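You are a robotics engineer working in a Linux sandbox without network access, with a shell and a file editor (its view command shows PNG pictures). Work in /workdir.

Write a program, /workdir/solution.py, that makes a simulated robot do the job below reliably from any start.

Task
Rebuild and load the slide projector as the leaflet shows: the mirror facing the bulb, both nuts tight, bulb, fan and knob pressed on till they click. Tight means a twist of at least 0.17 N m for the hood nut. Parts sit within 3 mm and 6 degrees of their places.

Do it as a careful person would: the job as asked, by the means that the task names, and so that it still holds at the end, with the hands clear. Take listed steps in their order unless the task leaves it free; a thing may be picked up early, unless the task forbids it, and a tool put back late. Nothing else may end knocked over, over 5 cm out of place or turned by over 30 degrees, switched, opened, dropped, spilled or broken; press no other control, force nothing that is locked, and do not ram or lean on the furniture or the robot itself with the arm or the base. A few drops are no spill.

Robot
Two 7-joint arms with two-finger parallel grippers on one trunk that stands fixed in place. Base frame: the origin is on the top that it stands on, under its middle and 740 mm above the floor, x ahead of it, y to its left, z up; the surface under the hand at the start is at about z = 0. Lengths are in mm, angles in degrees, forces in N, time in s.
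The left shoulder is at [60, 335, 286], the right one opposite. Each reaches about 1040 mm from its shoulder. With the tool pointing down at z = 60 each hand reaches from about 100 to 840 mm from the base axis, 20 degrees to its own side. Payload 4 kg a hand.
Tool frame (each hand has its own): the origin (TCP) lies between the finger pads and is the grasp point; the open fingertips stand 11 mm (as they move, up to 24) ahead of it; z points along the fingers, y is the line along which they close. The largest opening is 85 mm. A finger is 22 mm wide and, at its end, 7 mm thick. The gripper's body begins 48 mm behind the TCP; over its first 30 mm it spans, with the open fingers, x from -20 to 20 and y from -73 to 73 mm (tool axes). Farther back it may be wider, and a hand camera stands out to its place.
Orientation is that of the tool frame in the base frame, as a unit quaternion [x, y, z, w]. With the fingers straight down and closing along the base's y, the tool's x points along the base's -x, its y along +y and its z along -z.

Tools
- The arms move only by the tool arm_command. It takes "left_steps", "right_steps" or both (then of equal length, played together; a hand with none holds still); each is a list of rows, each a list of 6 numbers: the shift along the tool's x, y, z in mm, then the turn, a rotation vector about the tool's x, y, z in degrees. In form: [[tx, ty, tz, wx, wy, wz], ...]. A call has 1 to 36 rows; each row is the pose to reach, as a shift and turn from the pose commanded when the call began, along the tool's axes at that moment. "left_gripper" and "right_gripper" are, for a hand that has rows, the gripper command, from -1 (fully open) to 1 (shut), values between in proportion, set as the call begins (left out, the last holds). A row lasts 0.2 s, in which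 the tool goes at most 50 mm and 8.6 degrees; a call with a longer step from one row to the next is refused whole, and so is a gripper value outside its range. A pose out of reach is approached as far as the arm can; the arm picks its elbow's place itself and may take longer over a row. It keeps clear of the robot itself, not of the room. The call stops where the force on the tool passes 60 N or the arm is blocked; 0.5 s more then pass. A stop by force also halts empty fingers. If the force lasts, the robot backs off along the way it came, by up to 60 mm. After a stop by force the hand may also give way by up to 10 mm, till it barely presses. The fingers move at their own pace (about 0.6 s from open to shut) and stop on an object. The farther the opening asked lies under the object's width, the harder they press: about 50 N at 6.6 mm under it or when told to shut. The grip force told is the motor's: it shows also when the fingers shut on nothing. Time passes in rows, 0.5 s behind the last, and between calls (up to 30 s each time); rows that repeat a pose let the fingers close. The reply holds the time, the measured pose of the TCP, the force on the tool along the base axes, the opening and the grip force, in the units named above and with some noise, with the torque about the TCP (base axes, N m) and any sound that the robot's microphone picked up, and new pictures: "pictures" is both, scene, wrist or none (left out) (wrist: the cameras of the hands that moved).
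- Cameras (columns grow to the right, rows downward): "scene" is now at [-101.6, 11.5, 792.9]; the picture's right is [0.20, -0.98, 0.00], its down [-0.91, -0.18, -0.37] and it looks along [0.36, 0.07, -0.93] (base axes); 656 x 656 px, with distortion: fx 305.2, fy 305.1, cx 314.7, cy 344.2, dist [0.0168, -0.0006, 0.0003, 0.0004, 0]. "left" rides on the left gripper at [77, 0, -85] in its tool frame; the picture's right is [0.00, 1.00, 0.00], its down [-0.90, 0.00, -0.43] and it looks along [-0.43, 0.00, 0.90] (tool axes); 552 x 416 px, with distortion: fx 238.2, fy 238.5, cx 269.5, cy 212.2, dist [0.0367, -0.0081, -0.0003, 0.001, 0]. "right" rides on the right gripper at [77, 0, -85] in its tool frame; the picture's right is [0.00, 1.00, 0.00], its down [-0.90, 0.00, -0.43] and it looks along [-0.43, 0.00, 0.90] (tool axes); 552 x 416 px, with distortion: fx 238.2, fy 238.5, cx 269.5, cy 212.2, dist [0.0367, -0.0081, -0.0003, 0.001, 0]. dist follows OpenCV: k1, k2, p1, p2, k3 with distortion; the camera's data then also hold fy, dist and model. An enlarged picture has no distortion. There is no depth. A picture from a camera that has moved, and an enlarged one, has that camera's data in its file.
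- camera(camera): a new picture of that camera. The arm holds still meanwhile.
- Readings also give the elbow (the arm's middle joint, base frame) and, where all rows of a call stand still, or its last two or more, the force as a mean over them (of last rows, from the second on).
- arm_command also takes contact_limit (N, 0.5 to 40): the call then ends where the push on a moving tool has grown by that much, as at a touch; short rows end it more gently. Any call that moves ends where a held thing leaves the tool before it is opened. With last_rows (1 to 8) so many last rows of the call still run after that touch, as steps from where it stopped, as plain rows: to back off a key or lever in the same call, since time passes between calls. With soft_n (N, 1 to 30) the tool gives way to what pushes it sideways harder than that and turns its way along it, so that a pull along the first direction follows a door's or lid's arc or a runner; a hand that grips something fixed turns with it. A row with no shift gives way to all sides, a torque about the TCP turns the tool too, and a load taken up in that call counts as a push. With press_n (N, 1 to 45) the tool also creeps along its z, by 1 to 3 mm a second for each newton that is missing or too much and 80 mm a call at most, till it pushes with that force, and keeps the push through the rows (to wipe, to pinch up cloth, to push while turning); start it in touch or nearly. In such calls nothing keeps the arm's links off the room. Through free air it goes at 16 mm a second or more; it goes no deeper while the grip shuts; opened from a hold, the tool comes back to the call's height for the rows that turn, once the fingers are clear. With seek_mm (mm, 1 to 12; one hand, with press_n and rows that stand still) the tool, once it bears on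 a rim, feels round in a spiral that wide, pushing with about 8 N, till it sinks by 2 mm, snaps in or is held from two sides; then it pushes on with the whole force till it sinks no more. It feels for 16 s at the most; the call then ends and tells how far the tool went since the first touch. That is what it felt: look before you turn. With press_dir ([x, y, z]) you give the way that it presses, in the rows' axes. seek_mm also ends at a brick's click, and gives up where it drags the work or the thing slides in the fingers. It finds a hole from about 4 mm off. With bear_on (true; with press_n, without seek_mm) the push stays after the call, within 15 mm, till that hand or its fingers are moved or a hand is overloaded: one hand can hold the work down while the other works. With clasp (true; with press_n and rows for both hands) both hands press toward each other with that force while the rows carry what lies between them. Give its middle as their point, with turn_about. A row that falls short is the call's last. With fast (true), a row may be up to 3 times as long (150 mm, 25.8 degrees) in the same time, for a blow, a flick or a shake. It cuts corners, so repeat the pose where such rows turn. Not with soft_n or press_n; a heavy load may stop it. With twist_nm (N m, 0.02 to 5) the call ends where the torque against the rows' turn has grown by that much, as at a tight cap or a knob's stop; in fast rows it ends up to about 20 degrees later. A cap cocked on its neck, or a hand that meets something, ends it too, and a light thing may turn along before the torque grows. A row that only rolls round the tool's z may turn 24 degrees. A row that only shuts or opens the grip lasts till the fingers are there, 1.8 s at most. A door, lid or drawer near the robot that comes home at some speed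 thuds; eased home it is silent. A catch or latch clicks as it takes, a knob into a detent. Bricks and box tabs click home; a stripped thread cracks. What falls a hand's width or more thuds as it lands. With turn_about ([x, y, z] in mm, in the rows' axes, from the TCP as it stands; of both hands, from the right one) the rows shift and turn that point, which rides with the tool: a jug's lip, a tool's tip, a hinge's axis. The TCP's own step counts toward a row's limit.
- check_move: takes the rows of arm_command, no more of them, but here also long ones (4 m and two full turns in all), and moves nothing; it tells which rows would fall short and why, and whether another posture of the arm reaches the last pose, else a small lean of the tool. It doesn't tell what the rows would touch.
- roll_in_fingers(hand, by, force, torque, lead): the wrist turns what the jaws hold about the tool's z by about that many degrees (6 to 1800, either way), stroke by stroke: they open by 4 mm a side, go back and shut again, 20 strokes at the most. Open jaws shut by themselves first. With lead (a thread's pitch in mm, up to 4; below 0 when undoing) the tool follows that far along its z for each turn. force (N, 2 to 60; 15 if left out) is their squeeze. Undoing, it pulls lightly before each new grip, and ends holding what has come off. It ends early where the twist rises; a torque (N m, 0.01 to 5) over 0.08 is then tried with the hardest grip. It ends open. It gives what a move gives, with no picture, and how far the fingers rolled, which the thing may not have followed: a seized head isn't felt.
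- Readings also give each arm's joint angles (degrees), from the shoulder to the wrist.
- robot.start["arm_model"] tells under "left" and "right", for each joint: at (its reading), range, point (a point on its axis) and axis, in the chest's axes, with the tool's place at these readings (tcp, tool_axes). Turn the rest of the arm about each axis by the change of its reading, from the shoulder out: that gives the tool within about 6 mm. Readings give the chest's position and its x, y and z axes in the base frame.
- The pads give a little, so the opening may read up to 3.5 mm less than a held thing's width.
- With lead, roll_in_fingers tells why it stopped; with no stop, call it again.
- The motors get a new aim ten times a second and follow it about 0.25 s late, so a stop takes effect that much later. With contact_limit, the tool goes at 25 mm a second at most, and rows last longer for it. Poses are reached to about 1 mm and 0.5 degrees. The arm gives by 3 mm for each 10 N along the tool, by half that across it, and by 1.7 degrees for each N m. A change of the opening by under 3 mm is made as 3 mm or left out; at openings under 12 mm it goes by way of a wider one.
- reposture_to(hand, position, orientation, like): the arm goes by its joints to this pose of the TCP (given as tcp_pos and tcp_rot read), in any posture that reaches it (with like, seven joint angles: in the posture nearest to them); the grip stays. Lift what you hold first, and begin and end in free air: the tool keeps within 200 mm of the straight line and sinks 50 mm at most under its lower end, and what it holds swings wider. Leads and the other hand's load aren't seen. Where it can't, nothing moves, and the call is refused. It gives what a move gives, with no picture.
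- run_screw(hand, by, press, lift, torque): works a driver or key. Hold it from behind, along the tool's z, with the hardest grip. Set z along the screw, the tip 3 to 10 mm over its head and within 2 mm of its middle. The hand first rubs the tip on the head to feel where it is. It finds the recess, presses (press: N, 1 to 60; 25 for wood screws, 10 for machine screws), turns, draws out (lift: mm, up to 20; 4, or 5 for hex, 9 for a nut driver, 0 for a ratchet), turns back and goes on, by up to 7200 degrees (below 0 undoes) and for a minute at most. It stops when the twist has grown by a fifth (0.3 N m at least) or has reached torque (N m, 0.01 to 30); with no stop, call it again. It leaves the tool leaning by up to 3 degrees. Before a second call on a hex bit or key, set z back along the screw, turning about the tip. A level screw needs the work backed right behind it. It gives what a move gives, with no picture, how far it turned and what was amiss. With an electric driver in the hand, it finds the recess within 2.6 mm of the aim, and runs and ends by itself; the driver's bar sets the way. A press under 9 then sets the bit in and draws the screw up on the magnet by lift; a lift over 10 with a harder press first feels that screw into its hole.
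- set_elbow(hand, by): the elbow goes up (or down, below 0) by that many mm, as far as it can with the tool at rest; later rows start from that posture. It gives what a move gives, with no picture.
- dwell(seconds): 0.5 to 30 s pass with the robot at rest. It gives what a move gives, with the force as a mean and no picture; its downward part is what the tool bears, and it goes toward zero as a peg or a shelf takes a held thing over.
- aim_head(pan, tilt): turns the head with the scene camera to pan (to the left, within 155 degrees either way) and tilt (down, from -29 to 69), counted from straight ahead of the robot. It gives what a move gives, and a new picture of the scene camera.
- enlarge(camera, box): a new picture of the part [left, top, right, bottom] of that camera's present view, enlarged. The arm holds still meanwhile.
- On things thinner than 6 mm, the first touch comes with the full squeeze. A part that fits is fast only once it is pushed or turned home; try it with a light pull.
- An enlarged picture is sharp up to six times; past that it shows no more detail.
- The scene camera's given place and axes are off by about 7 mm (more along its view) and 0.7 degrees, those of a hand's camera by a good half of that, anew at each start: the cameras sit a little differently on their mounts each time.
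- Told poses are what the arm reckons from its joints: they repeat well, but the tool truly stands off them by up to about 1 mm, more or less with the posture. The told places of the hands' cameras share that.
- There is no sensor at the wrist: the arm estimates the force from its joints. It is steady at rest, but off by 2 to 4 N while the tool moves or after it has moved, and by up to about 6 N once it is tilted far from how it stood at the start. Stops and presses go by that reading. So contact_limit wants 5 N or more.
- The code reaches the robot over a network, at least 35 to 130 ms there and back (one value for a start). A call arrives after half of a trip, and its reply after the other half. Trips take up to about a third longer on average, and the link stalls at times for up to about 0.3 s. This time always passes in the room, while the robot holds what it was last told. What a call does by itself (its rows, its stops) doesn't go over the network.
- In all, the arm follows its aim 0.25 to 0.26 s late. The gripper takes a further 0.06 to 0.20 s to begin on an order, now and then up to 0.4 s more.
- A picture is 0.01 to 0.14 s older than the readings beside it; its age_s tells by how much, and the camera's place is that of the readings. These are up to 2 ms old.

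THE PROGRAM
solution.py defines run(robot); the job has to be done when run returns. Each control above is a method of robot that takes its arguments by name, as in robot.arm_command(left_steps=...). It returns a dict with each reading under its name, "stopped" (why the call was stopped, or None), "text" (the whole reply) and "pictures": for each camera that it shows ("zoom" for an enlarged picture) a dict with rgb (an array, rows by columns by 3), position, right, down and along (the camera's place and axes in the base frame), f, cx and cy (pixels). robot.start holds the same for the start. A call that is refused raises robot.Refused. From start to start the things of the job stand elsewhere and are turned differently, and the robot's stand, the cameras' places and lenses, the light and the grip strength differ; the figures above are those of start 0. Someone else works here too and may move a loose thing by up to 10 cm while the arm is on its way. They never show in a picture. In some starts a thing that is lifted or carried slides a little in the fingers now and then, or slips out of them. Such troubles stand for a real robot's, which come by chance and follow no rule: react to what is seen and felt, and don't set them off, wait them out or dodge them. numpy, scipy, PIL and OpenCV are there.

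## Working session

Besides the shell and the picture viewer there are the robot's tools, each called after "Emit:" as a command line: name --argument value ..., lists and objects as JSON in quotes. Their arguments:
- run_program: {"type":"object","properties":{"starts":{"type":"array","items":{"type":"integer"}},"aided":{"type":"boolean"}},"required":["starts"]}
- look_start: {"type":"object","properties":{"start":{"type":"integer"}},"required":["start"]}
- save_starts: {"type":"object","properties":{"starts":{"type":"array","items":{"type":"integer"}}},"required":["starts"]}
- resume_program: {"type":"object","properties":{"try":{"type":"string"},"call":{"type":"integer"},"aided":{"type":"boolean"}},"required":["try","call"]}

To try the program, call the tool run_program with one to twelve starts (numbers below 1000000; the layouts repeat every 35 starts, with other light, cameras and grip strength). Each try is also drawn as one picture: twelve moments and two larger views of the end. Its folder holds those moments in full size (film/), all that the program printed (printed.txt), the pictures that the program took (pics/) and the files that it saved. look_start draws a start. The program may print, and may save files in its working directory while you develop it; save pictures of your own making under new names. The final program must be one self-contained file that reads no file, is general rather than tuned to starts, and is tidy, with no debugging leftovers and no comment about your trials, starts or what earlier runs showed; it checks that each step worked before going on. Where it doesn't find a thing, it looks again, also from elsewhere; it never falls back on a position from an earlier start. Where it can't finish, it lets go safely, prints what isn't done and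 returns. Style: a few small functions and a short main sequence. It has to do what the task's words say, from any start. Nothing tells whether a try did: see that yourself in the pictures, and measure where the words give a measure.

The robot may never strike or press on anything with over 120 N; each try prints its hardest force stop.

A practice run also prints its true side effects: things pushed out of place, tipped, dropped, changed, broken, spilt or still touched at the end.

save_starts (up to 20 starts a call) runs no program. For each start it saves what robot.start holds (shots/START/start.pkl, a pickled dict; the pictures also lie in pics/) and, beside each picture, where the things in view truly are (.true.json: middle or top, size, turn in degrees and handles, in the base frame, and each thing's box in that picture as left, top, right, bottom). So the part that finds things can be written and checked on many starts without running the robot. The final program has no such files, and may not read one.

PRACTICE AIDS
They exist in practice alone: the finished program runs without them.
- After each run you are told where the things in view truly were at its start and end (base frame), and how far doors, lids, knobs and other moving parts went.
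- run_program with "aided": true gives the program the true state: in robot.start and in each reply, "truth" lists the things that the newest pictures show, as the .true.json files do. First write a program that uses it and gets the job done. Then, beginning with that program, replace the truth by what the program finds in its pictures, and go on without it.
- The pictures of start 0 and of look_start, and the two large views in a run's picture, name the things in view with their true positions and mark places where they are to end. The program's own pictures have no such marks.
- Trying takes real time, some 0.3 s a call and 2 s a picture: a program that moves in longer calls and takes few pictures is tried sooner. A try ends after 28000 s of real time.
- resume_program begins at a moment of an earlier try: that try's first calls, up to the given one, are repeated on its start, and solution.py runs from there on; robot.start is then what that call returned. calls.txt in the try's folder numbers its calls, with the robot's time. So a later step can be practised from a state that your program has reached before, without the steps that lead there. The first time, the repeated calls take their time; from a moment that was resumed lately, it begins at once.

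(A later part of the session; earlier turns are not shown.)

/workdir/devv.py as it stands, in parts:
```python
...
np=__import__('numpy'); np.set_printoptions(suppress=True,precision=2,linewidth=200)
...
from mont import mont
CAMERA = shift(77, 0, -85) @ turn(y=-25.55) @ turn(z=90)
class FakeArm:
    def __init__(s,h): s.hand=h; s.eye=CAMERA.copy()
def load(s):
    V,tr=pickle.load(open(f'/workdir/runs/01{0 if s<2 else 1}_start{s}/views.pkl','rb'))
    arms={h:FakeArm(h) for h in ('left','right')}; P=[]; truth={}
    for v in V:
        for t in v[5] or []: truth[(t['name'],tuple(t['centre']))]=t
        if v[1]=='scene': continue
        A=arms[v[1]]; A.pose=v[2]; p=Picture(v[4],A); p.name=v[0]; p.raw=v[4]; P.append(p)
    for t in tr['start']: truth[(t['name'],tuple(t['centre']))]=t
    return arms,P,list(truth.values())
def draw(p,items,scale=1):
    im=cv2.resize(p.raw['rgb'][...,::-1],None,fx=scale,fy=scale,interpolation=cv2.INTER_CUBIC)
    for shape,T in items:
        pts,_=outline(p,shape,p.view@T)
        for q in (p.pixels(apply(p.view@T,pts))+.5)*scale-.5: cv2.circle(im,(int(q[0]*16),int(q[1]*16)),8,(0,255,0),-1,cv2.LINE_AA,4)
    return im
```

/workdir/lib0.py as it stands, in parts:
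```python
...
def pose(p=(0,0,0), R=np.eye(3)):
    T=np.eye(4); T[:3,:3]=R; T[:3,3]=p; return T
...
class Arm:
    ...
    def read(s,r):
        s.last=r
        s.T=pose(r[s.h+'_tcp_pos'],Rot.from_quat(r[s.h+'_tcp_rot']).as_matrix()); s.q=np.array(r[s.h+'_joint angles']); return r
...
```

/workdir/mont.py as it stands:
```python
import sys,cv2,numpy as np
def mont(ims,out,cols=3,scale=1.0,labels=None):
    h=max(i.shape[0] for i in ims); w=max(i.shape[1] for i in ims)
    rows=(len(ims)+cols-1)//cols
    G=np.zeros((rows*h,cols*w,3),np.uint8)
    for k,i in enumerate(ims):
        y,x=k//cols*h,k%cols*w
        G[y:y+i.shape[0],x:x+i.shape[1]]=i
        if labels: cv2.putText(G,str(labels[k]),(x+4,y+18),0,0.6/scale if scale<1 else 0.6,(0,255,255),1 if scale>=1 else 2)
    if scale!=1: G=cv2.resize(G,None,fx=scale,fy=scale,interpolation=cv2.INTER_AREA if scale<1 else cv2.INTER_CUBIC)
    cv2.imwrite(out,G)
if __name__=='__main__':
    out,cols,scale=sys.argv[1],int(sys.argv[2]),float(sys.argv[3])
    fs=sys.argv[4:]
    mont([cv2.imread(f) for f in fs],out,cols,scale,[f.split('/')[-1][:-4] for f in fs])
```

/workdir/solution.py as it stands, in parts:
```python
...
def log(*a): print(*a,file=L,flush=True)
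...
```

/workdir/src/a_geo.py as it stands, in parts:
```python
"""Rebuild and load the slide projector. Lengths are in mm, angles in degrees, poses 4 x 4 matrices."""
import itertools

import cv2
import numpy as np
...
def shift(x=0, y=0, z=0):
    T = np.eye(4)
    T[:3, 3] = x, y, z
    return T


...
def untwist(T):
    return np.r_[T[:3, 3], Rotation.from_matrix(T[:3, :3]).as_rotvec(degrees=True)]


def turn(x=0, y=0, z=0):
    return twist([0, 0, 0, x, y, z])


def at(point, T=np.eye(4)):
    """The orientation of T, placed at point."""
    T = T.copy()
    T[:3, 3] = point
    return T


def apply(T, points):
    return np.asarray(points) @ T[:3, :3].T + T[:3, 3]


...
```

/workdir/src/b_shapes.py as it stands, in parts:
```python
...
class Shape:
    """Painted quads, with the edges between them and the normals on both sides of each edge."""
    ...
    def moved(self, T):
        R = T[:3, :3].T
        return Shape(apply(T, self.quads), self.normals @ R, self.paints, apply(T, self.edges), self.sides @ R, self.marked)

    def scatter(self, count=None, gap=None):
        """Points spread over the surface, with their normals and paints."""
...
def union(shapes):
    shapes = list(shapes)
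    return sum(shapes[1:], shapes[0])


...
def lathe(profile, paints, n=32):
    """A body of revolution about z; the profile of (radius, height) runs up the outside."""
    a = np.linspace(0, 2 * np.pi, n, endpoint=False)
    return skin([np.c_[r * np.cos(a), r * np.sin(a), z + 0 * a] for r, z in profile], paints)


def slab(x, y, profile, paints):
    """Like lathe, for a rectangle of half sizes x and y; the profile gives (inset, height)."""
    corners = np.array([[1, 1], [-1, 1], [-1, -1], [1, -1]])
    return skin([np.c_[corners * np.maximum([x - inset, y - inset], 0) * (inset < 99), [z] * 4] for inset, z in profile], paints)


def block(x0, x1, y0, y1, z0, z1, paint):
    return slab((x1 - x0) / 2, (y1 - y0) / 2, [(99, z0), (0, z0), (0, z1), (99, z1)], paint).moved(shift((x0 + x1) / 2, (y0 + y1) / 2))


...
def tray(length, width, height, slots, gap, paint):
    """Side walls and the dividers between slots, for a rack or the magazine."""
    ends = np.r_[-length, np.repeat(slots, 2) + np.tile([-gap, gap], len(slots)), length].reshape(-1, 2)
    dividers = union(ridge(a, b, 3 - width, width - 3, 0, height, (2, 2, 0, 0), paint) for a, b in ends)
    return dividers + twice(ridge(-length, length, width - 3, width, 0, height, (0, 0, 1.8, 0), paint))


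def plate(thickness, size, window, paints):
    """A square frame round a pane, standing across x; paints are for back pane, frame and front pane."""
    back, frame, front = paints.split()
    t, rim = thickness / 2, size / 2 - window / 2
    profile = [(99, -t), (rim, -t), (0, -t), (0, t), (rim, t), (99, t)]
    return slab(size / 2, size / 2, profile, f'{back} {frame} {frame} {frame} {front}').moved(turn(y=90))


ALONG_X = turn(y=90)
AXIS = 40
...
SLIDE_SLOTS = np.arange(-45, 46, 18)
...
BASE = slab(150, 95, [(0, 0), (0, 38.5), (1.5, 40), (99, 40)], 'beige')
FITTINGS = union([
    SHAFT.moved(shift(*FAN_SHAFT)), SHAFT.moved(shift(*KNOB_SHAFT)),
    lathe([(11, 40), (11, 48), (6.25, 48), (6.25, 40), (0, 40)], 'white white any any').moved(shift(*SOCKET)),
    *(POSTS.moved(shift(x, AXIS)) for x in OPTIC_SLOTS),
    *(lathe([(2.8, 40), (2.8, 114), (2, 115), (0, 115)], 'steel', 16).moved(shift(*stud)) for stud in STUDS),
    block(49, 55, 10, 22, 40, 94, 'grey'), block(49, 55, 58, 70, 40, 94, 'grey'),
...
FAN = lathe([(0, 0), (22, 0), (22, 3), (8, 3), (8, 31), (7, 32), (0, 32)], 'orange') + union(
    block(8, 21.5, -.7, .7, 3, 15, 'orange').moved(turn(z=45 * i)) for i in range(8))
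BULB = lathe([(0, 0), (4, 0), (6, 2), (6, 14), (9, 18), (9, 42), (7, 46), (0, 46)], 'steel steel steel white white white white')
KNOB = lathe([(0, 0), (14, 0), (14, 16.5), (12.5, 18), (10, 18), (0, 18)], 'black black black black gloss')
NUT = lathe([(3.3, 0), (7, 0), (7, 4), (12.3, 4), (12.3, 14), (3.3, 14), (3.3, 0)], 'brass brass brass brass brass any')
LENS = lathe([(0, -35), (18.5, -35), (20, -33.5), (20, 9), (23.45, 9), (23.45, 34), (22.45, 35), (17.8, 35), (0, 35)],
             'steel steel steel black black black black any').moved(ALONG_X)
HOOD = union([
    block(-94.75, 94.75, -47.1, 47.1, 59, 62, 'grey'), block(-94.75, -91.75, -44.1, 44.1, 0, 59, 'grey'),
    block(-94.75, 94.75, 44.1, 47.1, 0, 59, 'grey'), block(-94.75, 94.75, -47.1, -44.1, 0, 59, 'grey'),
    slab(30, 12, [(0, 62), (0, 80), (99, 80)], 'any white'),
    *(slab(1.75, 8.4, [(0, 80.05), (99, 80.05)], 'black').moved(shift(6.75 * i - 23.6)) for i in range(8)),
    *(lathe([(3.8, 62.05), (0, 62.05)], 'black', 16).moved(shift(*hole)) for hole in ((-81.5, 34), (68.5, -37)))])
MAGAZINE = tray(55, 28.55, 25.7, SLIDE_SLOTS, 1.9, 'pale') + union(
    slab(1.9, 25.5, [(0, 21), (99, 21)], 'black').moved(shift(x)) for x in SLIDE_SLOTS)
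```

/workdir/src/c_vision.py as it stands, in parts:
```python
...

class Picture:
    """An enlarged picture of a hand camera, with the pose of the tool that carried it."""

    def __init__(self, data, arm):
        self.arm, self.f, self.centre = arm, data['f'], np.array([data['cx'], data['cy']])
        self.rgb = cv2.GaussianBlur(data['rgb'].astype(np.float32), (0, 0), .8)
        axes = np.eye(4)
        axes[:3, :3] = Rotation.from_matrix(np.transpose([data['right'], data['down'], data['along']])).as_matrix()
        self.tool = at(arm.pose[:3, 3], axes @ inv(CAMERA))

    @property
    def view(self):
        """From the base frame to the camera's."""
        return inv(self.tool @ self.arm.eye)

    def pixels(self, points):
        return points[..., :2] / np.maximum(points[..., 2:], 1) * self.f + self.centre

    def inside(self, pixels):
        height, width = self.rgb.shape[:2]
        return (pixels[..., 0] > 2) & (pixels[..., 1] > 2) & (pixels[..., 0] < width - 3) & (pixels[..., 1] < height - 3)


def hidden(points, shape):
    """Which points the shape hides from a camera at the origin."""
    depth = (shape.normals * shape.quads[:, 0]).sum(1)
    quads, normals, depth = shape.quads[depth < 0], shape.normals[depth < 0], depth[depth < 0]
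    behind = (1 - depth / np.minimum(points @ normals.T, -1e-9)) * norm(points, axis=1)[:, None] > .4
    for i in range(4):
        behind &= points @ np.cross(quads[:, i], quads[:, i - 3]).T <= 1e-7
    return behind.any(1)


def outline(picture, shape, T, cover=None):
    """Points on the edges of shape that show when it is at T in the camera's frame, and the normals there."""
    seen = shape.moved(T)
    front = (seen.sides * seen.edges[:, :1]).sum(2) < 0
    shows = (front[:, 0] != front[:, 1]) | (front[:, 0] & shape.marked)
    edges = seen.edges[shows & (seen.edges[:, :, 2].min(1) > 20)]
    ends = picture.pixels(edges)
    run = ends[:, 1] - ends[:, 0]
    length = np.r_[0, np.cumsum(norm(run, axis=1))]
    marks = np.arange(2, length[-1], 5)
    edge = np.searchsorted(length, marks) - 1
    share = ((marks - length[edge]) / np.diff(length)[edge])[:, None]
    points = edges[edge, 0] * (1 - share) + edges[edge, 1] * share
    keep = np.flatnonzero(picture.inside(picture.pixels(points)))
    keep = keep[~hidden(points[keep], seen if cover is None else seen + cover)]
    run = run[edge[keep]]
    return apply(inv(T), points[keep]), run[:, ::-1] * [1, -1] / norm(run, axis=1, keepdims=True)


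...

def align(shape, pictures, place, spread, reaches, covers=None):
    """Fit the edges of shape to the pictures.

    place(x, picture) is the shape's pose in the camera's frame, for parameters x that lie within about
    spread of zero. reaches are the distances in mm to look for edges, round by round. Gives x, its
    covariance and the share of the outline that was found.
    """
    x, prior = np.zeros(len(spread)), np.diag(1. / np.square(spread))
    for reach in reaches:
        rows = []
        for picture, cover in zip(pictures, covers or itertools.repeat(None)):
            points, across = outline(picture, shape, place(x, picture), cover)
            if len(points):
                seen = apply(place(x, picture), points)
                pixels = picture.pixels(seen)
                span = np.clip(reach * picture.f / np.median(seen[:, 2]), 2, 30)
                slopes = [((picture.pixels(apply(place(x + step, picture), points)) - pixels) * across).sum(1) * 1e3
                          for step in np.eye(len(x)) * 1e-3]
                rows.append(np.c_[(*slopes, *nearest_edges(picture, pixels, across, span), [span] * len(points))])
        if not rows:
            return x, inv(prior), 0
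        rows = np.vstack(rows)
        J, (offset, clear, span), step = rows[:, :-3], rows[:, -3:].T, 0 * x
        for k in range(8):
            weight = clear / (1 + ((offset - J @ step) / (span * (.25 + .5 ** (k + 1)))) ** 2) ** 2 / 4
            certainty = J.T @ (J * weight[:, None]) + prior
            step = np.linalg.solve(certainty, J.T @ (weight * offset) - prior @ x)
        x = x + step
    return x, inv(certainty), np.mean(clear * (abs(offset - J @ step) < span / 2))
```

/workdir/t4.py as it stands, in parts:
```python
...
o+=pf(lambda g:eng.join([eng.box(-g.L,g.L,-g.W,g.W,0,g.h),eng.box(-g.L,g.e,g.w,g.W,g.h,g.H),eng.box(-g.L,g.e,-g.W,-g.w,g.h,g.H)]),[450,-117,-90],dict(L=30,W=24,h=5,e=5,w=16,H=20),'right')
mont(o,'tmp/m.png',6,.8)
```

View /workdir/tmp/m2.png

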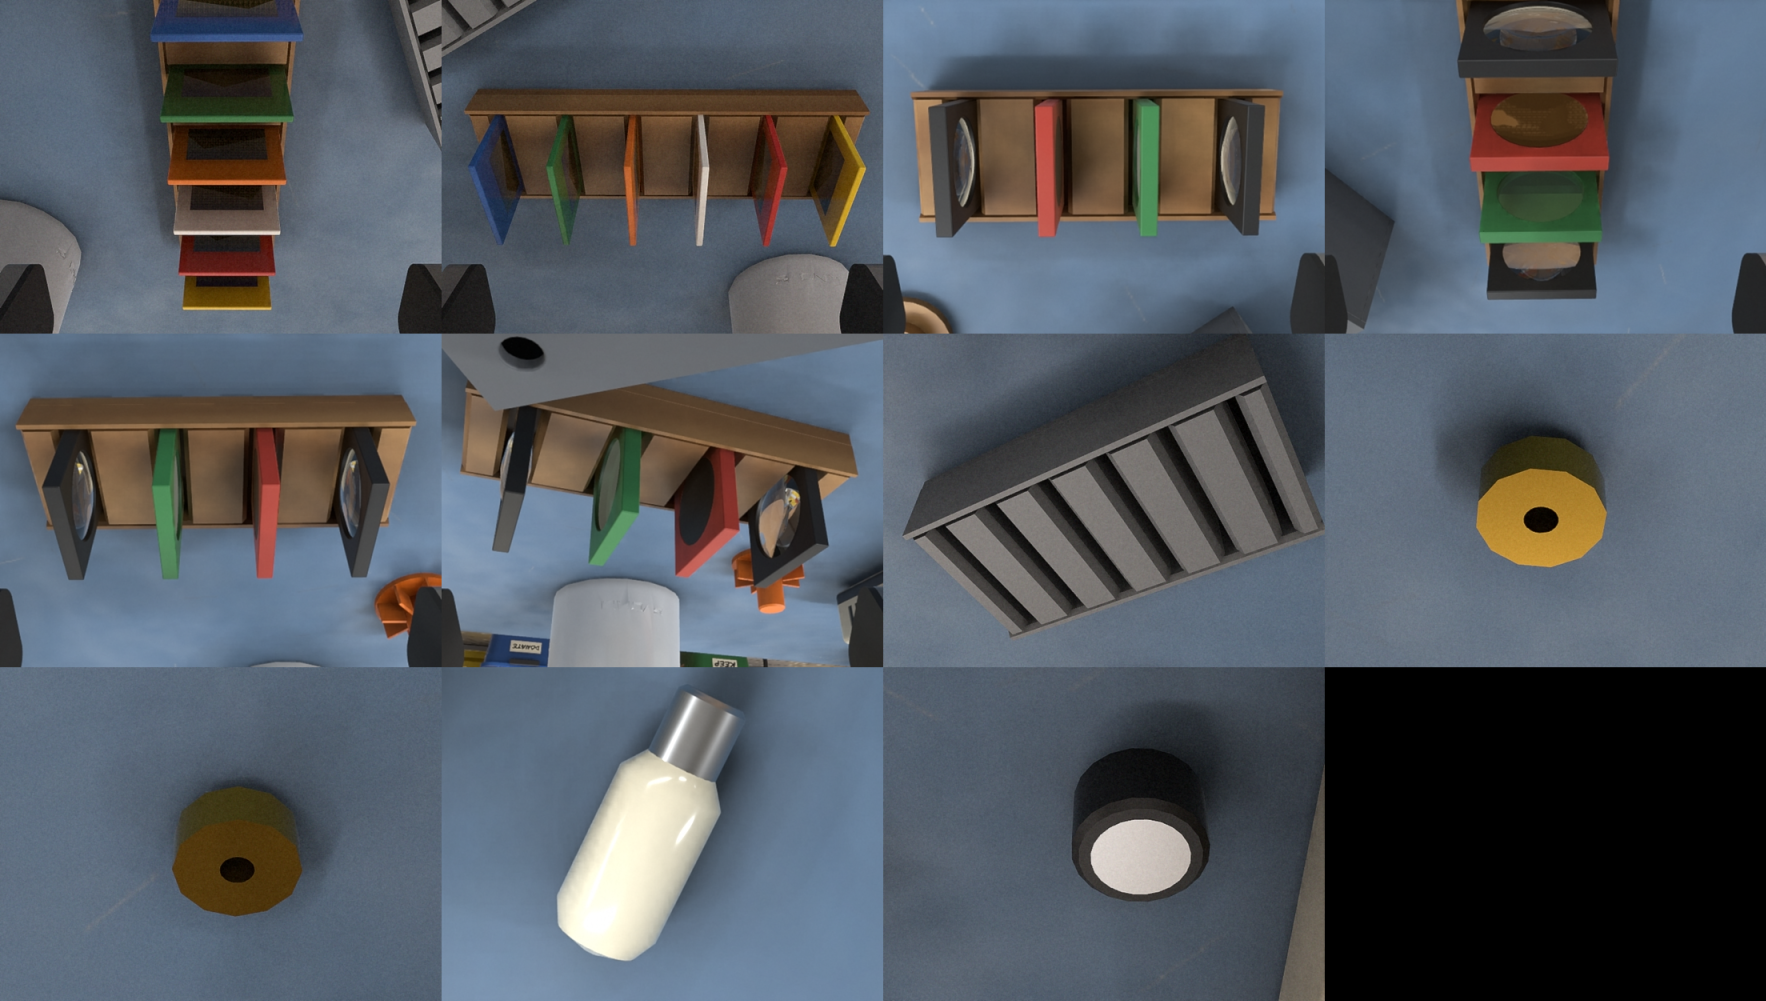

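```bash
cd /workdir; python3 - <<'E'
s=open('src/b_shapes.py').read()
a=s.index('def plate('); b=s.index('ALONG_X =')
s=s[:a]+'''def plate(thickness, size, paint, back, front):
    """A square frame that stands across x, with a flat pane on each face."""
    t, s = thickness / 2, size / 2
    return (block(-s, s, -s, s, -t, t, paint) + back.moved(turn(x=180) @ shift(z=t + .05))
            + front.moved(shift(z=t + .05))).moved(turn(y=90))


def disc(radius, paint):
    return lathe([(radius, 0), (0, 0)], paint, 24)


def patch(x, y, paint):
    return slab(x, y, [(0, 0), (99, 0)], paint)


'''+s[b:]
s=s.replace("*(slab(1.75, 8.4, [(0, 80.05), (99, 80.05)], 'black').moved(shift(6.75 * i - 23.6)) for i in range(8)),","*(patch(1.75, 8.4, 'black').moved(shift(6.75 * i - 23.6, 0, 80.05)) for i in range(8)),")
s=s.replace("*(lathe([(3.8, 62.05), (0, 62.05)], 'black', 16).moved(shift(*hole)) for hole in","*(disc(3.8, 'black').moved(shift(*hole, 62.05)) for hole in")
s=s.replace("union(\n    slab(1.9, 25.5, [(0, 21), (99, 21)], 'black').moved(shift(x)) for x in SLIDE_SLOTS)","union(\n    patch(3.5, 25.5, 'black').moved(shift(x, 0, 25)) for x in SLIDE_SLOTS)")
s=s.replace("'steel steel steel white white white white'","'steel steel steel cream cream cream cream'").replace("'black black black black gloss'","'black black black black steel'")
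s+='''SLIDES = {colour: plate(3, 50, colour, patch(12, 18, 'any'), patch(12, 18, 'any'))
          for colour in ('white', 'blue', 'yellow', 'green', 'red', 'orange')}
MIRROR = plate(6, 46, 'red', disc(18, 'black'), disc(18, 'any'))
FILTER = plate(6, 46, 'green', disc(18, 'any'), disc(18, 'any'))
CONDENSER = plate(6, 46, 'black', disc(18, 'any'), disc(18, 'any'))
SLIDE_RACK_SLOTS, OPTIC_RACK_SLOTS = np.arange(-80, 81, 32), np.arange(-54, 55, 36)
SLIDE_RACK = tray(93.7, 28.5, 20, SLIDE_RACK_SLOTS, 1.9, 'wood')
OPTIC_RACK = tray(73.5, 26.5, 20, OPTIC_RACK_SLOTS, 3.4, 'wood')
STAND = lathe([(22, 0), (22, 5), (12, 5), (12, 14), (6, 14), (0, 14)], 'wood wood wood wood any')
CRADLE = block(-30.7, 30.7, -23.7, 23.7, 0, 4, 'wood') + union(block(-30.7, 5, y, y + 8, 4, 14, 'wood') for y in (-23.7, 15.7))
LEAFLET = block(0, 190, -212, 212, 0, 2, 'paper') + block(0, 3, -212, 212, 0, 302, 'paper').moved(turn(y=30))
'''
open('src/b_shapes.py','w').write(s)
E
cat > t5.py <<'E'
from devv import *
cal=pickle.load(open('calib.pkl','rb'))
def feats(rgb):
    l=np.log(rgb+6); return np.stack([l.mean(-1),l[...,0]-l[...,2],l[...,1]-(l[...,0]+l[...,2])/2],-1)
M={'projector body':BASE+FITTINGS,'red-framed mirror':MIRROR,'condenser lens':CONDENSER,'green heat filter':FILTER,'lamp hood':HOOD,'projection lens':LENS,'slide magazine':MAGAZINE,'projector bulb':BULB,'orange fan':FAN,'focus knob':KNOB,'hood nut':NUT,**{c+' photo slide':SLIDES[c] for c in SLIDES}}
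def tpose(t):
    n=t['name']; c=t['centre']; R=turn(z=t['yaw'])
    if n=='projection lens': return shift(*c)@R@turn(y=-t['tilt'])
    if n=='projector bulb': return shift(*c)@R@turn(x=-90)@shift(z=-23)
    if 'slide' in n and 'photo' in n or n in('red-framed mirror','condenser lens','green heat filter'): return shift(*c)@R
    return shift(*c[:2])@R
if __name__=='__main__':
  S={}; GT={}
  for s in range(12):
    arms,P,truth=load(s)
    for h in arms:
        arms[h].eye=cal[s,h][0]
        F=np.vstack([feats(p.rgb[::8,::8]).reshape(-1,3) for p in P if p.arm.hand==h and p.name=='survey']); F=F[F[:,1]<np.percentile(F[:,1],35)]
        arms[h].mat=np.median(F,0); print(s,h,arms[h].mat,end=' ')
    things=[(t['name'],M[t['name']],tpose(t)) for t in truth if t['name'] in M]
    for nm,shape,names in (('srack',SLIDE_RACK,('blue photo slide','yellow photo slide')),('orack',OPTIC_RACK,('red-framed mirror','green heat filter'))):
        Ts=[T for n,_,T in things if n in names]; c=(Ts[0][:3,3]+Ts[1][:3,3])/2; things.append((nm,shape,at([*c[:2],0],Ts[0])))
    print(sorted(set(M)-{t[0] for t in things}),[t[0] for t in things].count('hood nut'))
    GT[s]=[(n,T) for n,_,T in things]
    for n,shape,T in things:
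        ps=[p for p in P if p.name=='survey' and p.inside(p.pixels(apply(p.view,T[:3,3])))]
        others=union([sh.moved(U) for m,sh,U in things if norm(U[:3,3]-T[:3,3])<130 and (m!='projector body' or n==m)])
        pts,N,pa=shape.scatter(600)
        for p in ps:
            x,_,_=align(shape,[p],lambda x,p:p.view@shift(*x)@T,[1.5,1.5],(3,2))
            c=apply(p.view@shift(*x)@T,pts); nn=N@(p.view@T)[:3,:3].T; w=-(nn*c).sum(1)/norm(c,axis=1); u=p.pixels(c)
            ok=(w>np.random.rand(len(w)))&p.inside(u)&~hidden(c,others.moved(p.view@shift(*x))); u=u[ok].round().astype(int)
            f=feats(p.rgb[u[:,1],u[:,0]])-p.arm.mat
            for k in set(pa[ok]): S.setdefault((k,n),[]).append(f[pa[ok]==k])
    for p in P:
        if p.name=='survey':
            f=feats(p.rgb[::16,::16]).reshape(-1,3)-p.arm.mat; S.setdefault(('mat',''),[]).append(f[f[:,1]<.25])
  pickle.dump(GT,open('gt.pkl','wb'))
  for k in sorted(S):
    f=np.vstack(S[k])
    if k[0]!='any': print(f'{k[0]:7s}{k[1]:20s}',len(f),*np.percentile(f,[10,50,90],axis=0).T)
E
python3 t5.py
```

```text
0 left [ 4.75 -0.38  0.01] 0 right [ 4.87 -0.3  -0.01] ['hood nut'] 0
1 left [ 4.62 -0.37 -0.  ] 1 right [ 4.89 -0.36 -0.  ] ['focus knob', 'hood nut'] 0
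2 left [ 4.7  -0.28  0.  ] 2 right [ 4.81 -0.28  0.01] ['focus knob', 'hood nut'] 0
3 left [ 4.57 -0.27  0.01] 3 right [ 4.78 -0.32  0.02] ['focus knob', 'hood nut'] 0
4 left [ 4.89 -0.36  0.01] 4 right [ 4.73 -0.26  0.  ] ['focus knob', 'hood nut'] 0
5 left [ 4.65 -0.28 -0.01] 5 right [ 4.85 -0.25 -0.  ] ['focus knob', 'hood nut'] 0
6 left [ 4.52 -0.21 -0.  ] 6 right [ 4.73 -0.24 -0.  ] ['focus knob', 'hood nut'] 0
7 left [ 4.57 -0.34 -0.  ] 7 right [ 4.69 -0.34  0.  ] ['hood nut'] 0
8 left [ 4.67 -0.39  0.  ] 8 right [ 4.81 -0.31  0.01] [] 1
9 left [ 4.6  -0.27  0.01] 9 right [ 4.76 -0.28 -0.01] ['focus knob', 'hood nut'] 0
10 left [ 4.77 -0.39  0.01] 10 right [ 4.88 -0.34  0.01] ['focus knob', 'hood nut'] 0
11 left [ 4.55 -0.38  0.02] 11 right [ 4.75 -0.31  0.  ] ['focus knob', 'hood nut'] 0
beige  projector body       11839 [-0.14  0.21  0.39] [0.48 0.5  0.52] [0.02 0.03 0.03]
black  condenser lens       4497 [-1.17 -0.72 -0.34] [0.32 0.49 0.76] [-0.03 -0.01  0.01]
black  focus knob           1164 [-1.41 -0.68 -0.  ] [0.03 0.18 0.36] [-0.02 -0.01  0.  ]
black  lamp hood            65 [-1.47 -0.53  0.06] [0.29 0.36 0.4 ] [-0.02 -0.01  0.  ]
black  projection lens      2621 [-1.03 -0.73 -0.29] [0.12 0.35 0.38] [-0.02 -0.01 -0.  ]
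black  red-framed mirror    205 [-2.11 -1.72 -1.45] [0.76 0.96 1.24] [-0.12 -0.01  0.04]
black  slide magazine       1778 [-1.24 -0.82 -0.35] [0.3  0.32 0.35] [-0.01 -0.    0.01]
blue   blue photo slide     3352 [-1.41 -0.71 -0.24] [-0.47  0.25  0.79] [-0.12 -0.04  0.09]
brass  hood nut             669 [-0.8  -0.53  0.11] [0.38 1.48 1.73] [0.04 0.3  0.4 ]
cream  projector bulb       6678 [0.02 0.49 0.65] [0.35 0.48 0.5 ] [0.01 0.03 0.04]
green  green heat filter    2075 [-1.03 -0.65 -0.28] [0.24 0.38 0.56] [0.13 0.3  0.51]
green  green photo slide    3508 [-1.73 -1.06 -0.35] [0.32 0.71 1.13] [-0.01  0.18  0.42]
grey   lamp hood            1941 [-0.68 -0.23 -0.1 ] [0.25 0.3  0.32] [-0.02 -0.01 -0.01]
grey   projector body       1394 [-0.69 -0.31 -0.1 ] [0.3  0.34 0.43] [-0.02 -0.01  0.01]
mat                         77652 [-0.27  0.    0.15] [-0.02  0.01  0.05] [-0.01 -0.    0.01]
orange orange fan           4533 [-1.13 -0.61 -0.14] [0.99 1.76 2.15] [-0.11  0.03  0.13]
orange orange photo slide   3429 [-1.75 -1.   -0.12] [0.64 1.31 1.82] [-0.02  0.06  0.21]
pale   slide magazine       3956 [-0.41  0.02  0.19] [0.24 0.32 0.33] [-0.01 -0.    0.  ]
red    red photo slide      3043 [-1.64 -0.96 -0.29] [0.52 1.19 1.6 ] [-0.39 -0.1   0.09]
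red    red-framed mirror    2240 [-1.63 -0.89 -0.3 ] [0.94 1.36 1.57] [-0.35 -0.16  0.14]
steel  focus knob           720 [0.19 0.38 0.71] [0.36 0.37 0.4 ] [-0.01 -0.    0.  ]
steel  projection lens      3828 [-0.2   0.23  0.68] [0.14 0.35 0.4 ] [-0.01 -0.    0.  ]
steel  projector body       375 [-0.34 -0.12  0.12] [0.4  0.48 0.52] [-0.    0.02  0.03]
steel  projector bulb       1987 [-0.39  0.09  0.53] [0.14 0.35 0.46] [-0.01 -0.    0.02]
white  lamp hood            201 [-0.81  0.16  0.44] [0.34 0.36 0.38] [-0.01 -0.    0.  ]
white  projector body       60 [0.29 0.5  0.62] [0.43 0.44 0.46] [0.01 0.01 0.02]
white  white photo slide    3432 [-1.44 -0.65  0.5 ] [0.4  0.64 1.13] [-0.03 -0.    0.07]
wood   orack                3111 [-0.85 -0.47 -0.24] [0.62 0.98 1.08] [-0.03  0.04  0.07]
wood   srack                4786 [-0.83 -0.56 -0.3 ] [0.66 0.95 1.07] [-0.01  0.03  0.06]
yellow yellow photo slide   2929 [-1.5  -0.79  0.12] [0.62 1.31 1.82] [-0.04  0.21  0.48]
```

```bash
cd /workdir; cat >> src/b_shapes.py <<'E'
TRUNK = union([lathe([(50, 0), (50, 75), (0, 75)], 'any', 16), block(-60, 45, -30, 30, 75, 130, 'any'),
               lathe([(25, 130), (25, 700)], 'any', 8).moved(shift(-25)),
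               *(lathe([(48, 0), (52, 330), (0, 330)], 'any', 16).moved(shift(60, y)) for y in (-335, 335))])


def fingertip(opening):
    """How far the fingers end ahead of the TCP."""
    return np.interp(opening, [0, 25, 45, 60, 75, 85], [24, 24, 22, 19, 15, 11])


def hand_boxes(opening):
    """Boxes round the fingers, gripper, camera and wrist in the tool frame, as x0, x1, y0, y1, z0, z1."""
    h, tip = opening / 2, fingertip(opening)
    finger = [(-11, 11, h, h + 7, tip - 38, tip), (-7.5, 7.5, h + 7, h + 13, tip - 40, tip - 6),
              (-18, 18, h, h + 31, tip - 55, tip - 38), (-20, 20, 0, 62 + h / 3, -90, tip - 47)]
    return np.array(finger + [(a, b, -d, -c, e, f) for a, b, c, d, e, f in finger]
                    + [(-46, 46, -46, 46, -350, -85), (-57, 98, -18, 18, -117, -80), (0, 80, -45, 45, -165, -135)])
E
python3 - <<'E'
s=open('src/c_vision.py').read()
a=s.index('class Picture'); b=s.index('def hidden')
s=s[:a]+'''CAMERA = shift(77, 0, -85) @ turn(y=-25.55) @ turn(z=90)
RANDOM = np.random.default_rng(0)
PAINTS = {  # mean and spread of brightness, warmth and greenness, counted from the blue mat's
    'mat': (-.1, .45, 0, .1, 0, .04), 'beige': (.15, .4, .5, .06, .03, .03), 'paper': (.2, .6, .45, .08, .02, .04),
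    'grey': (-.35, .35, .31, .06, -.01, .03), 'pale': (0, .3, .32, .06, 0, .03), 'black': (-1.1, .45, .35, .2, -.01, .05),
    'white': (.3, .45, .44, .12, 0, .04), 'cream': (.5, .3, .47, .08, .03, .03), 'steel': (.25, .55, .37, .12, 0, .03),
    'wood': (-.4, .45, 1, .17, .04, .05), 'brass': (0, .8, 1.3, .55, .3, .14), 'orange': (-.5, .6, 1.8, .35, .03, .1),
    'green': (-.6, .6, .45, .25, .38, .16), 'red': (-.6, .6, 1.35, .25, -.28, .12),
    'blue': (-.5, .6, -.4, .25, -.08, .08), 'yellow': (-.2, .6, 1.7, .35, .42, .14), 'any': (0, 99, 0, 99, 0, 99)}


def paint_numbers(paints):
    return np.array([list(PAINTS).index(paint) for paint in paints], int)


def tones(rgb):
    """Brightness, warmth and greenness of colours."""
    return np.log(rgb + 6) @ np.float32([[1 / 3, 1, -.5], [1 / 3, 0, 1], [1 / 3, -1, -.5]])


def mat_tone(pictures):
    """The tone of the mat, the bluest thing in pictures of the table."""
    seen = np.vstack([tones(picture.rgb[::8, ::8]).reshape(-1, 3) for picture in pictures])
    return np.median(seen[seen[:, 1] < np.percentile(seen[:, 1], 35)], 0)


class Picture:
    """An enlarged picture of a hand camera, with the state of the hand that carried it."""

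    def __init__(self, data, arm):
        self.arm, self.f, self.centre = arm, data['f'], np.array([data['cx'], data['cy']])
        self.rgb = cv2.GaussianBlur(data['rgb'].astype(np.float32), (0, 0), .8)
        axes = np.eye(4)
        axes[:3, :3] = Rotation.from_matrix(np.transpose([data['right'], data['down'], data['along']])).as_matrix()
        self.tool = at(arm.pose[:3, 3], axes @ inv(CAMERA))
        self.fingers = union(block(*box, 'any') for box in hand_boxes(arm.opening)[[0, 1, 2, 4, 5, 6]] + [-1, 1] * 3)
        self.expect([])

    @property
    def view(self):
        """From the base frame to the camera's."""
        return inv(self.tool @ self.arm.eye)

    @cached_property
    def fits(self):
        """How well each paint fits each pixel, from 0 to 1."""
        seen = tones(self.rgb) - self.arm.mat
        return np.array([np.exp(-np.square((seen - paint[::2]) / paint[1::2]) @ np.float32([.3] * 3))
                         for paint in np.float32(list(PAINTS.values()))], np.float16)

    def pixels(self, points):
        return points[..., :2] / np.maximum(points[..., 2:], 1) * self.f + self.centre

    def inside(self, pixels):
        height, width = self.rgb.shape[:2]
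        return (pixels[..., 0] > 2) & (pixels[..., 1] > 2) & (pixels[..., 0] < width - 3) & (pixels[..., 1] < height - 3)

    def lookup(self, points):
        """The rows and columns of points in the camera's frame, and whether they are in free sight."""
        pixels = self.pixels(points)
        inside = self.inside(pixels)
        column, row = np.moveaxis((pixels * inside[..., None] + .5).astype(int), -1, 0)
        return row, column, inside & (points[..., 2] < self.depth[row, column] + 2)

    def expect(self, shapes):
        """Draw the depth and the paint that the fingers and these shapes in the base frame should show."""
        size = np.array(self.rgb.shape[1::-1])
        self.depth, self.paint = np.full(size[::-1], 1e4, np.float32), np.zeros(size[::-1], int)
        seen = union([self.fingers.moved(self.tool), *shapes]).moved(self.view)
        corners, distance = self.pixels(seen.quads), (seen.normals * seen.quads[:, 0]).sum(1)
        low, high = np.clip(corners.min(1), 0, size).astype(int), np.clip(corners.max(1) + 2, 0, size).astype(int)
        for i in np.flatnonzero((distance < -.1) & (high > low).all(1) & (seen.quads[..., 2].min(1) > 5)):
            area = np.s_[low[i, 1]:high[i, 1], low[i, 0]:high[i, 0]]
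            row, column = np.ogrid[area]
            slope = seen.normals[i] @ [[1, 0, -self.centre[0]], [0, 1, -self.centre[1]], [0, 0, self.f]]
            depth = distance[i] * self.f / np.minimum(slope[0] * column + slope[1] * row + slope[2], -1e-6)
            mask = cv2.fillConvexPoly(np.zeros(depth.shape, np.uint8), np.int32((corners[i] - low[i]) * 16), 1, shift=4)
            mask = (mask > 0) & (depth < self.depth[area])
            self.depth[area][mask], self.paint[area][mask] = depth[mask], list(PAINTS).index(seen.paints[i])


'''+s[b:]
s=s.replace("def outline(picture, shape, T, cover=None):","def outline(picture, shape, T):")
s=s.replace("""    keep = np.flatnonzero(picture.inside(picture.pixels(points)))
    keep = keep[~hidden(points[keep], seen if cover is None else seen + cover)]""","""    keep = np.flatnonzero(picture.lookup(points)[2])
    keep = keep[~hidden(points[keep], seen)]""")
s=s.replace("reaches, covers=None):","reaches):").replace("for picture, cover in zip(pictures, covers or itertools.repeat(None)):","for picture in pictures:").replace("place(x, picture), cover)","place(x, picture))")
s+='''

def likeness(shape, poses, pictures, count, exact=False):
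    """For each pose, how much better the shape there explains the pictures' colours than what was expected."""
    points, normals, paints = shape.scatter(count)
    points, normals, paints = (a[paints != 'any'] for a in (points, normals, paints))
    paints = paint_numbers(paints)
    gain, weight = np.zeros((2, len(poses)))
    for picture in pictures:
        T = (picture.view @ poses).astype(np.float32)
        near = np.flatnonzero(picture.inside(picture.pixels(T[:, :3, :3] @ points.mean(0) + T[:, :3, 3])) | exact)
        R = T[near, :3, :3].transpose(0, 2, 1)
        seen = np.float32(points) @ R + T[near, None, :3, 3]
        row, column, free = picture.lookup(seen)
        if exact:
            free &= [~hidden(S, shape.moved(U)) for S, U in zip(seen, T)]
        facing = np.maximum(-(np.float32(normals) @ R * seen).sum(2) / seen[..., 2], 0) * free
        gain[near] += (facing * (picture.fits[paints, row, column] - picture.fits[picture.paint[row, column], row, column])).sum(1)
        weight[near] += facing.sum(1)
    return gain / (weight + .05 * len(points))


def jitter(poses, middle, spread):
    """The poses, shifted and turned at random about the shape's middle along the base's axes."""
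    steps = RANDOM.normal(size=(len(poses), 6)) * spread
    R = Rotation.from_rotvec(steps[:, 3:], degrees=True).as_matrix() @ poses[:, :3, :3]
    poses = poses.copy()
    poses[:, :3, 3] += steps[:, :3] + (poses[:, :3, :3] - R) @ middle
    poses[:, :3, :3] = R
    return poses


def search(shape, seeds, pictures, spread):
    """The likeliest few poses of shape, bred from the seeds by steps of about spread."""
    middle = shape.quads.mean((0, 1))
    rating = np.concatenate([likeness(shape, part, pictures, 60) for part in np.array_split(seeds, len(seeds) // 9999 + 1)])
    places, best = seeds[:, :3, :3] @ middle + seeds[:, :3, 3], []
    while len(best) < 12 and rating.max() > -9:
        best.append(rating.argmax())
        rating[(norm(places - places[best[-1]], axis=1) < 4 * spread[0]) & (norm(seeds[:, :3, :3] - seeds[best[-1], :3, :3], axis=(1, 2)) < 1.4)] = -9
    poses = seeds[best]
    for scale in (1, 1, .6, .6, .3, .3, .15):
        brood = jitter(np.repeat(poses, 30, 0), middle, np.multiply(spread, scale)).reshape(len(poses), 30, 4, 4)
        brood[:, 0] = poses
        rating = likeness(shape, brood.reshape(-1, 4, 4), pictures, 400).reshape(len(poses), 30)
        poses = brood[np.arange(len(poses)), rating.argmax(1)]
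    return poses[np.argsort(-rating.max(1))[:4]]
'''
open('src/c_vision.py','w').write(s)
s=open('src/a_geo.py').read().replace("import itertools\n","import itertools\nfrom functools import cached_property\n")
open('src/a_geo.py','w').write(s)
s=open('devv.py').read().replace("s.eye=CAMERA.copy()","s.eye=CAMERA.copy(); s.opening=85").replace("    for t in tr['start']","    for A in arms.values(): A.mat=mat_tone([p for p in P if p.arm is A and p.name=='survey'])\n    for t in tr['start']").replace("        pts,_=outline","        if T is None: continue\n        pts,_=outline")
open('devv.py','w').write(s)
E
cat > t6.py <<'E'
from devv import *
cal=pickle.load(open('calib.pkl','rb')); GT=pickle.load(open('gt.pkl','rb'))
I=np.eye(4)
blank=lambda sh: Shape(sh.quads,sh.normals,np.full(len(sh.paints),'any'),sh.edges,sh.sides,sh.marked)
SR=SLIDE_RACK+union(blank(SLIDES['red']).moved(shift(x,0,31)) for x in SLIDE_RACK_SLOTS)
OR=OPTIC_RACK+union(blank(FILTER).moved(shift(x,0,29)) for x in OPTIC_RACK_SLOTS)
L=[('projector body',BASE+FITTINGS,I,180),('leaflet',LEAFLET,I,10),('lamp hood',HOOD,I,180),('srack',SR,I,180),('orack',OR,I,180),('slide magazine',MAGAZINE,I,180),('projection lens',LENS,shift(z=22.9)@turn(y=-4.7),180),('orange fan',FAN,I,180),('cradle',CRADLE,I,180),('stand',STAND,I,0),('projector bulb',BULB,shift(z=9)@turn(x=-90)@shift(z=-23),180),('focus knob',KNOB,I,0),('hood nut',NUT,I,0),('hood nut',NUT,I,0)]
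ims=[]
for s in map(int,sys.argv[1:]):
    arms,P,truth=load(s); P=[p for p in P if p.name=='survey']
    for h in arms: arms[h].eye=cal[s,h][0]
    known=[TRUNK]; found=[]
    for n,shape,rest,yr in L:
        t0=time.time()
        for p in P: p.expect(known)
        size=np.ptp(shape.moved(rest).quads[...,:2],axis=(0,1)); step=np.clip(size.min()/4,5,25)
        yaws=np.arange(-yr,yr+.1,np.degrees(2*step/size.max())) if yr else [0]
        X,Y=np.meshgrid(np.arange(20,700,step),np.arange(-640,720,step))
        seeds=np.array([turn(z=a)@rest for a in yaws])[:,None].repeat(X.size,1); seeds[...,0,3]+=X.ravel(); seeds[...,1,3]+=Y.ravel(); seeds=seeds.reshape(-1,4,4)
        t1=time.time(); C=search(shape,seeds,P,[step/2,step/2,0,0,0,np.degrees(step/size.max())]); t2=time.time()
        R=[]
        for T in C:
            x,_,q=align(shape,P,lambda x,p:p.view@at(T[:3,3]+[*x[:2],0],turn(z=x[2])@T),[3,3,5],(6,4,3,3)); T=at(T[:3,3]+[*x[:2],0],turn(z=x[2])@T)
            R.append((likeness(shape,T[None],P,600,True)[0],q,T))
        R.sort(key=lambda r:-r[0]-r[1]); T=R[0][2]; known.append(shape.moved(T)); found.append((shape,T))
        g=[U for m,U in GT[s] if m==n]; e=''
        if g: e=f'err {norm(g[0][:2,3]-T[:2,3]):.1f} {untwist(T@inv(g[0]))[5]:.1f}'
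        other=[r for r in R if norm(r[2][:3,3]-T[:3,3])>15 or (yr and abs(untwist(r[2]@inv(T))[5])>30)]
        print(s,f'{n:16s}',T[:2,3].round(),f'{R[0][0]:.2f} {R[0][1]:.2f} |',*[f'{r[0]:.2f} {r[1]:.2f} {norm(r[2][:3,3]-T[:3,3]):.0f};' for r in other[:1]],e,len(seeds),f'{t1-t0:.1f} {t2-t1:.1f} {time.time()-t2:.1f}')
    ims+=[draw(p,found) for p in P]
mont(ims[:12],'tmp/m.png',4,.85)
E
python3 t6.py 1 8
```

```text
1 projector body   [204.  37.] 0.80 0.69 | 0.68 0.18 10; err 0.9 0.5 58520 0.0 3.0 0.7
1 leaflet          [723.  41.] 0.65 0.18 | 0.67 0.12 167;  4620 0.1 0.3 0.2
1 lamp hood        [406. 420.] 0.71 0.74 | err 0.8 0.6 43732 0.1 1.2 0.2
1 srack            [ 275. -251.] 0.67 0.75 | 0.63 0.75 0; err 0.7 179.8 193536 0.1 3.1 0.4
1 orack            [249. 308.] 0.65 0.65 | 0.63 0.66 0; err 1.2 -179.6 187460 0.2 3.1 0.3
1 slide magazine   [433.  20.] 0.69 0.72 | 0.67 0.71 0; err 0.6 -179.7 115200 0.2 3.0 0.3
1 projection lens  [533.  12.] 0.58 0.27 | 0.67 0.14 668; err 327.7 -146.7 134560 0.2 3.0 0.2
1 orange fan       [604. 344.] 0.40 0.72 | 0.38 0.71 0; err 1.4 177.7 99944 0.2 2.4 0.2
1 cradle           [ 450. -167.] 0.61 0.70 | 0.59 0.55 0;  113390 0.3 3.1 0.1
1 stand            [356. 280.] 0.71 0.90 | 0.13 0.27 398;  7688 0.2 0.5 0.2
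1 projector bulb   [657. 257.] 0.79 0.15 | 0.79 0.14 12; err 508.0 -124.2 1072768 0.4 22.4 0.1
1 focus knob       [ 512. -234.] 0.52 0.72 | 0.52 0.33 198;  19110 0.3 0.7 0.2
1 hood nut         [ 425. -372.] 0.69 0.93 | 0.57 0.95 163;  24642 0.3 0.7 0.1
1 hood nut         [ 583. -410.] 0.57 0.95 | 0.31 0.34 623;  24642 0.3 0.7 0.1
8 projector body   [377. 166.] 0.81 0.69 | 0.65 0.27 41; err 1.0 0.1 58520 0.0 2.4 1.1
8 leaflet          [722.  17.] 0.67 0.25 | 0.68 0.24 104;  4620 0.1 0.2 0.1
8 lamp hood        [540. 472.] 0.58 0.57 | 0.56 0.53 0; err 3.1 1.2 43732 0.1 0.8 0.1
8 srack            [ 171. -115.] 0.61 0.71 | 0.61 0.71 0; err 0.2 -0.1 193536 0.1 2.3 0.2
8 orack            [181. 379.] 0.56 0.70 | 0.55 0.69 0; err 3.4 0.5 187460 0.2 2.2 0.2
8 slide magazine   [347. -79.] 0.71 0.79 | 0.69 0.80 0; err 0.5 0.7 115200 0.2 2.1 0.2
8 projection lens  [532.  88.] 0.62 0.36 | 0.63 0.10 856; err 333.6 147.8 134560 0.2 2.3 0.1
8 orange fan       [317. 485.] 0.62 0.71 | 0.61 0.71 0; err 0.4 -178.3 99944 0.2 1.8 0.1
8 cradle           [451. -65.] 0.63 0.71 |  113390 0.2 2.4 0.1
8 stand            [356. 380.] 0.70 0.74 | 0.15 0.30 421;  7688 0.2 0.4 0.1
8 projector bulb   [579. 163.] 0.76 0.18 | 0.77 0.13 63; err 538.6 98.5 1072768 0.3 17.4 0.1
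8 focus knob       [649. 111.] 0.50 0.31 | 0.50 0.27 99; err 536.6 132.8 19110 0.3 0.5 0.1
8 hood nut         [ 455. -149.] 0.67 0.66 | 0.51 0.72 178; err 178.5 30.2 24642 0.3 0.6 0.1
8 hood nut         [ 343. -288.] 0.51 0.74 | 0.22 0.46 429; err 0.3 36.7 24642 0.3 0.6 0.1
```

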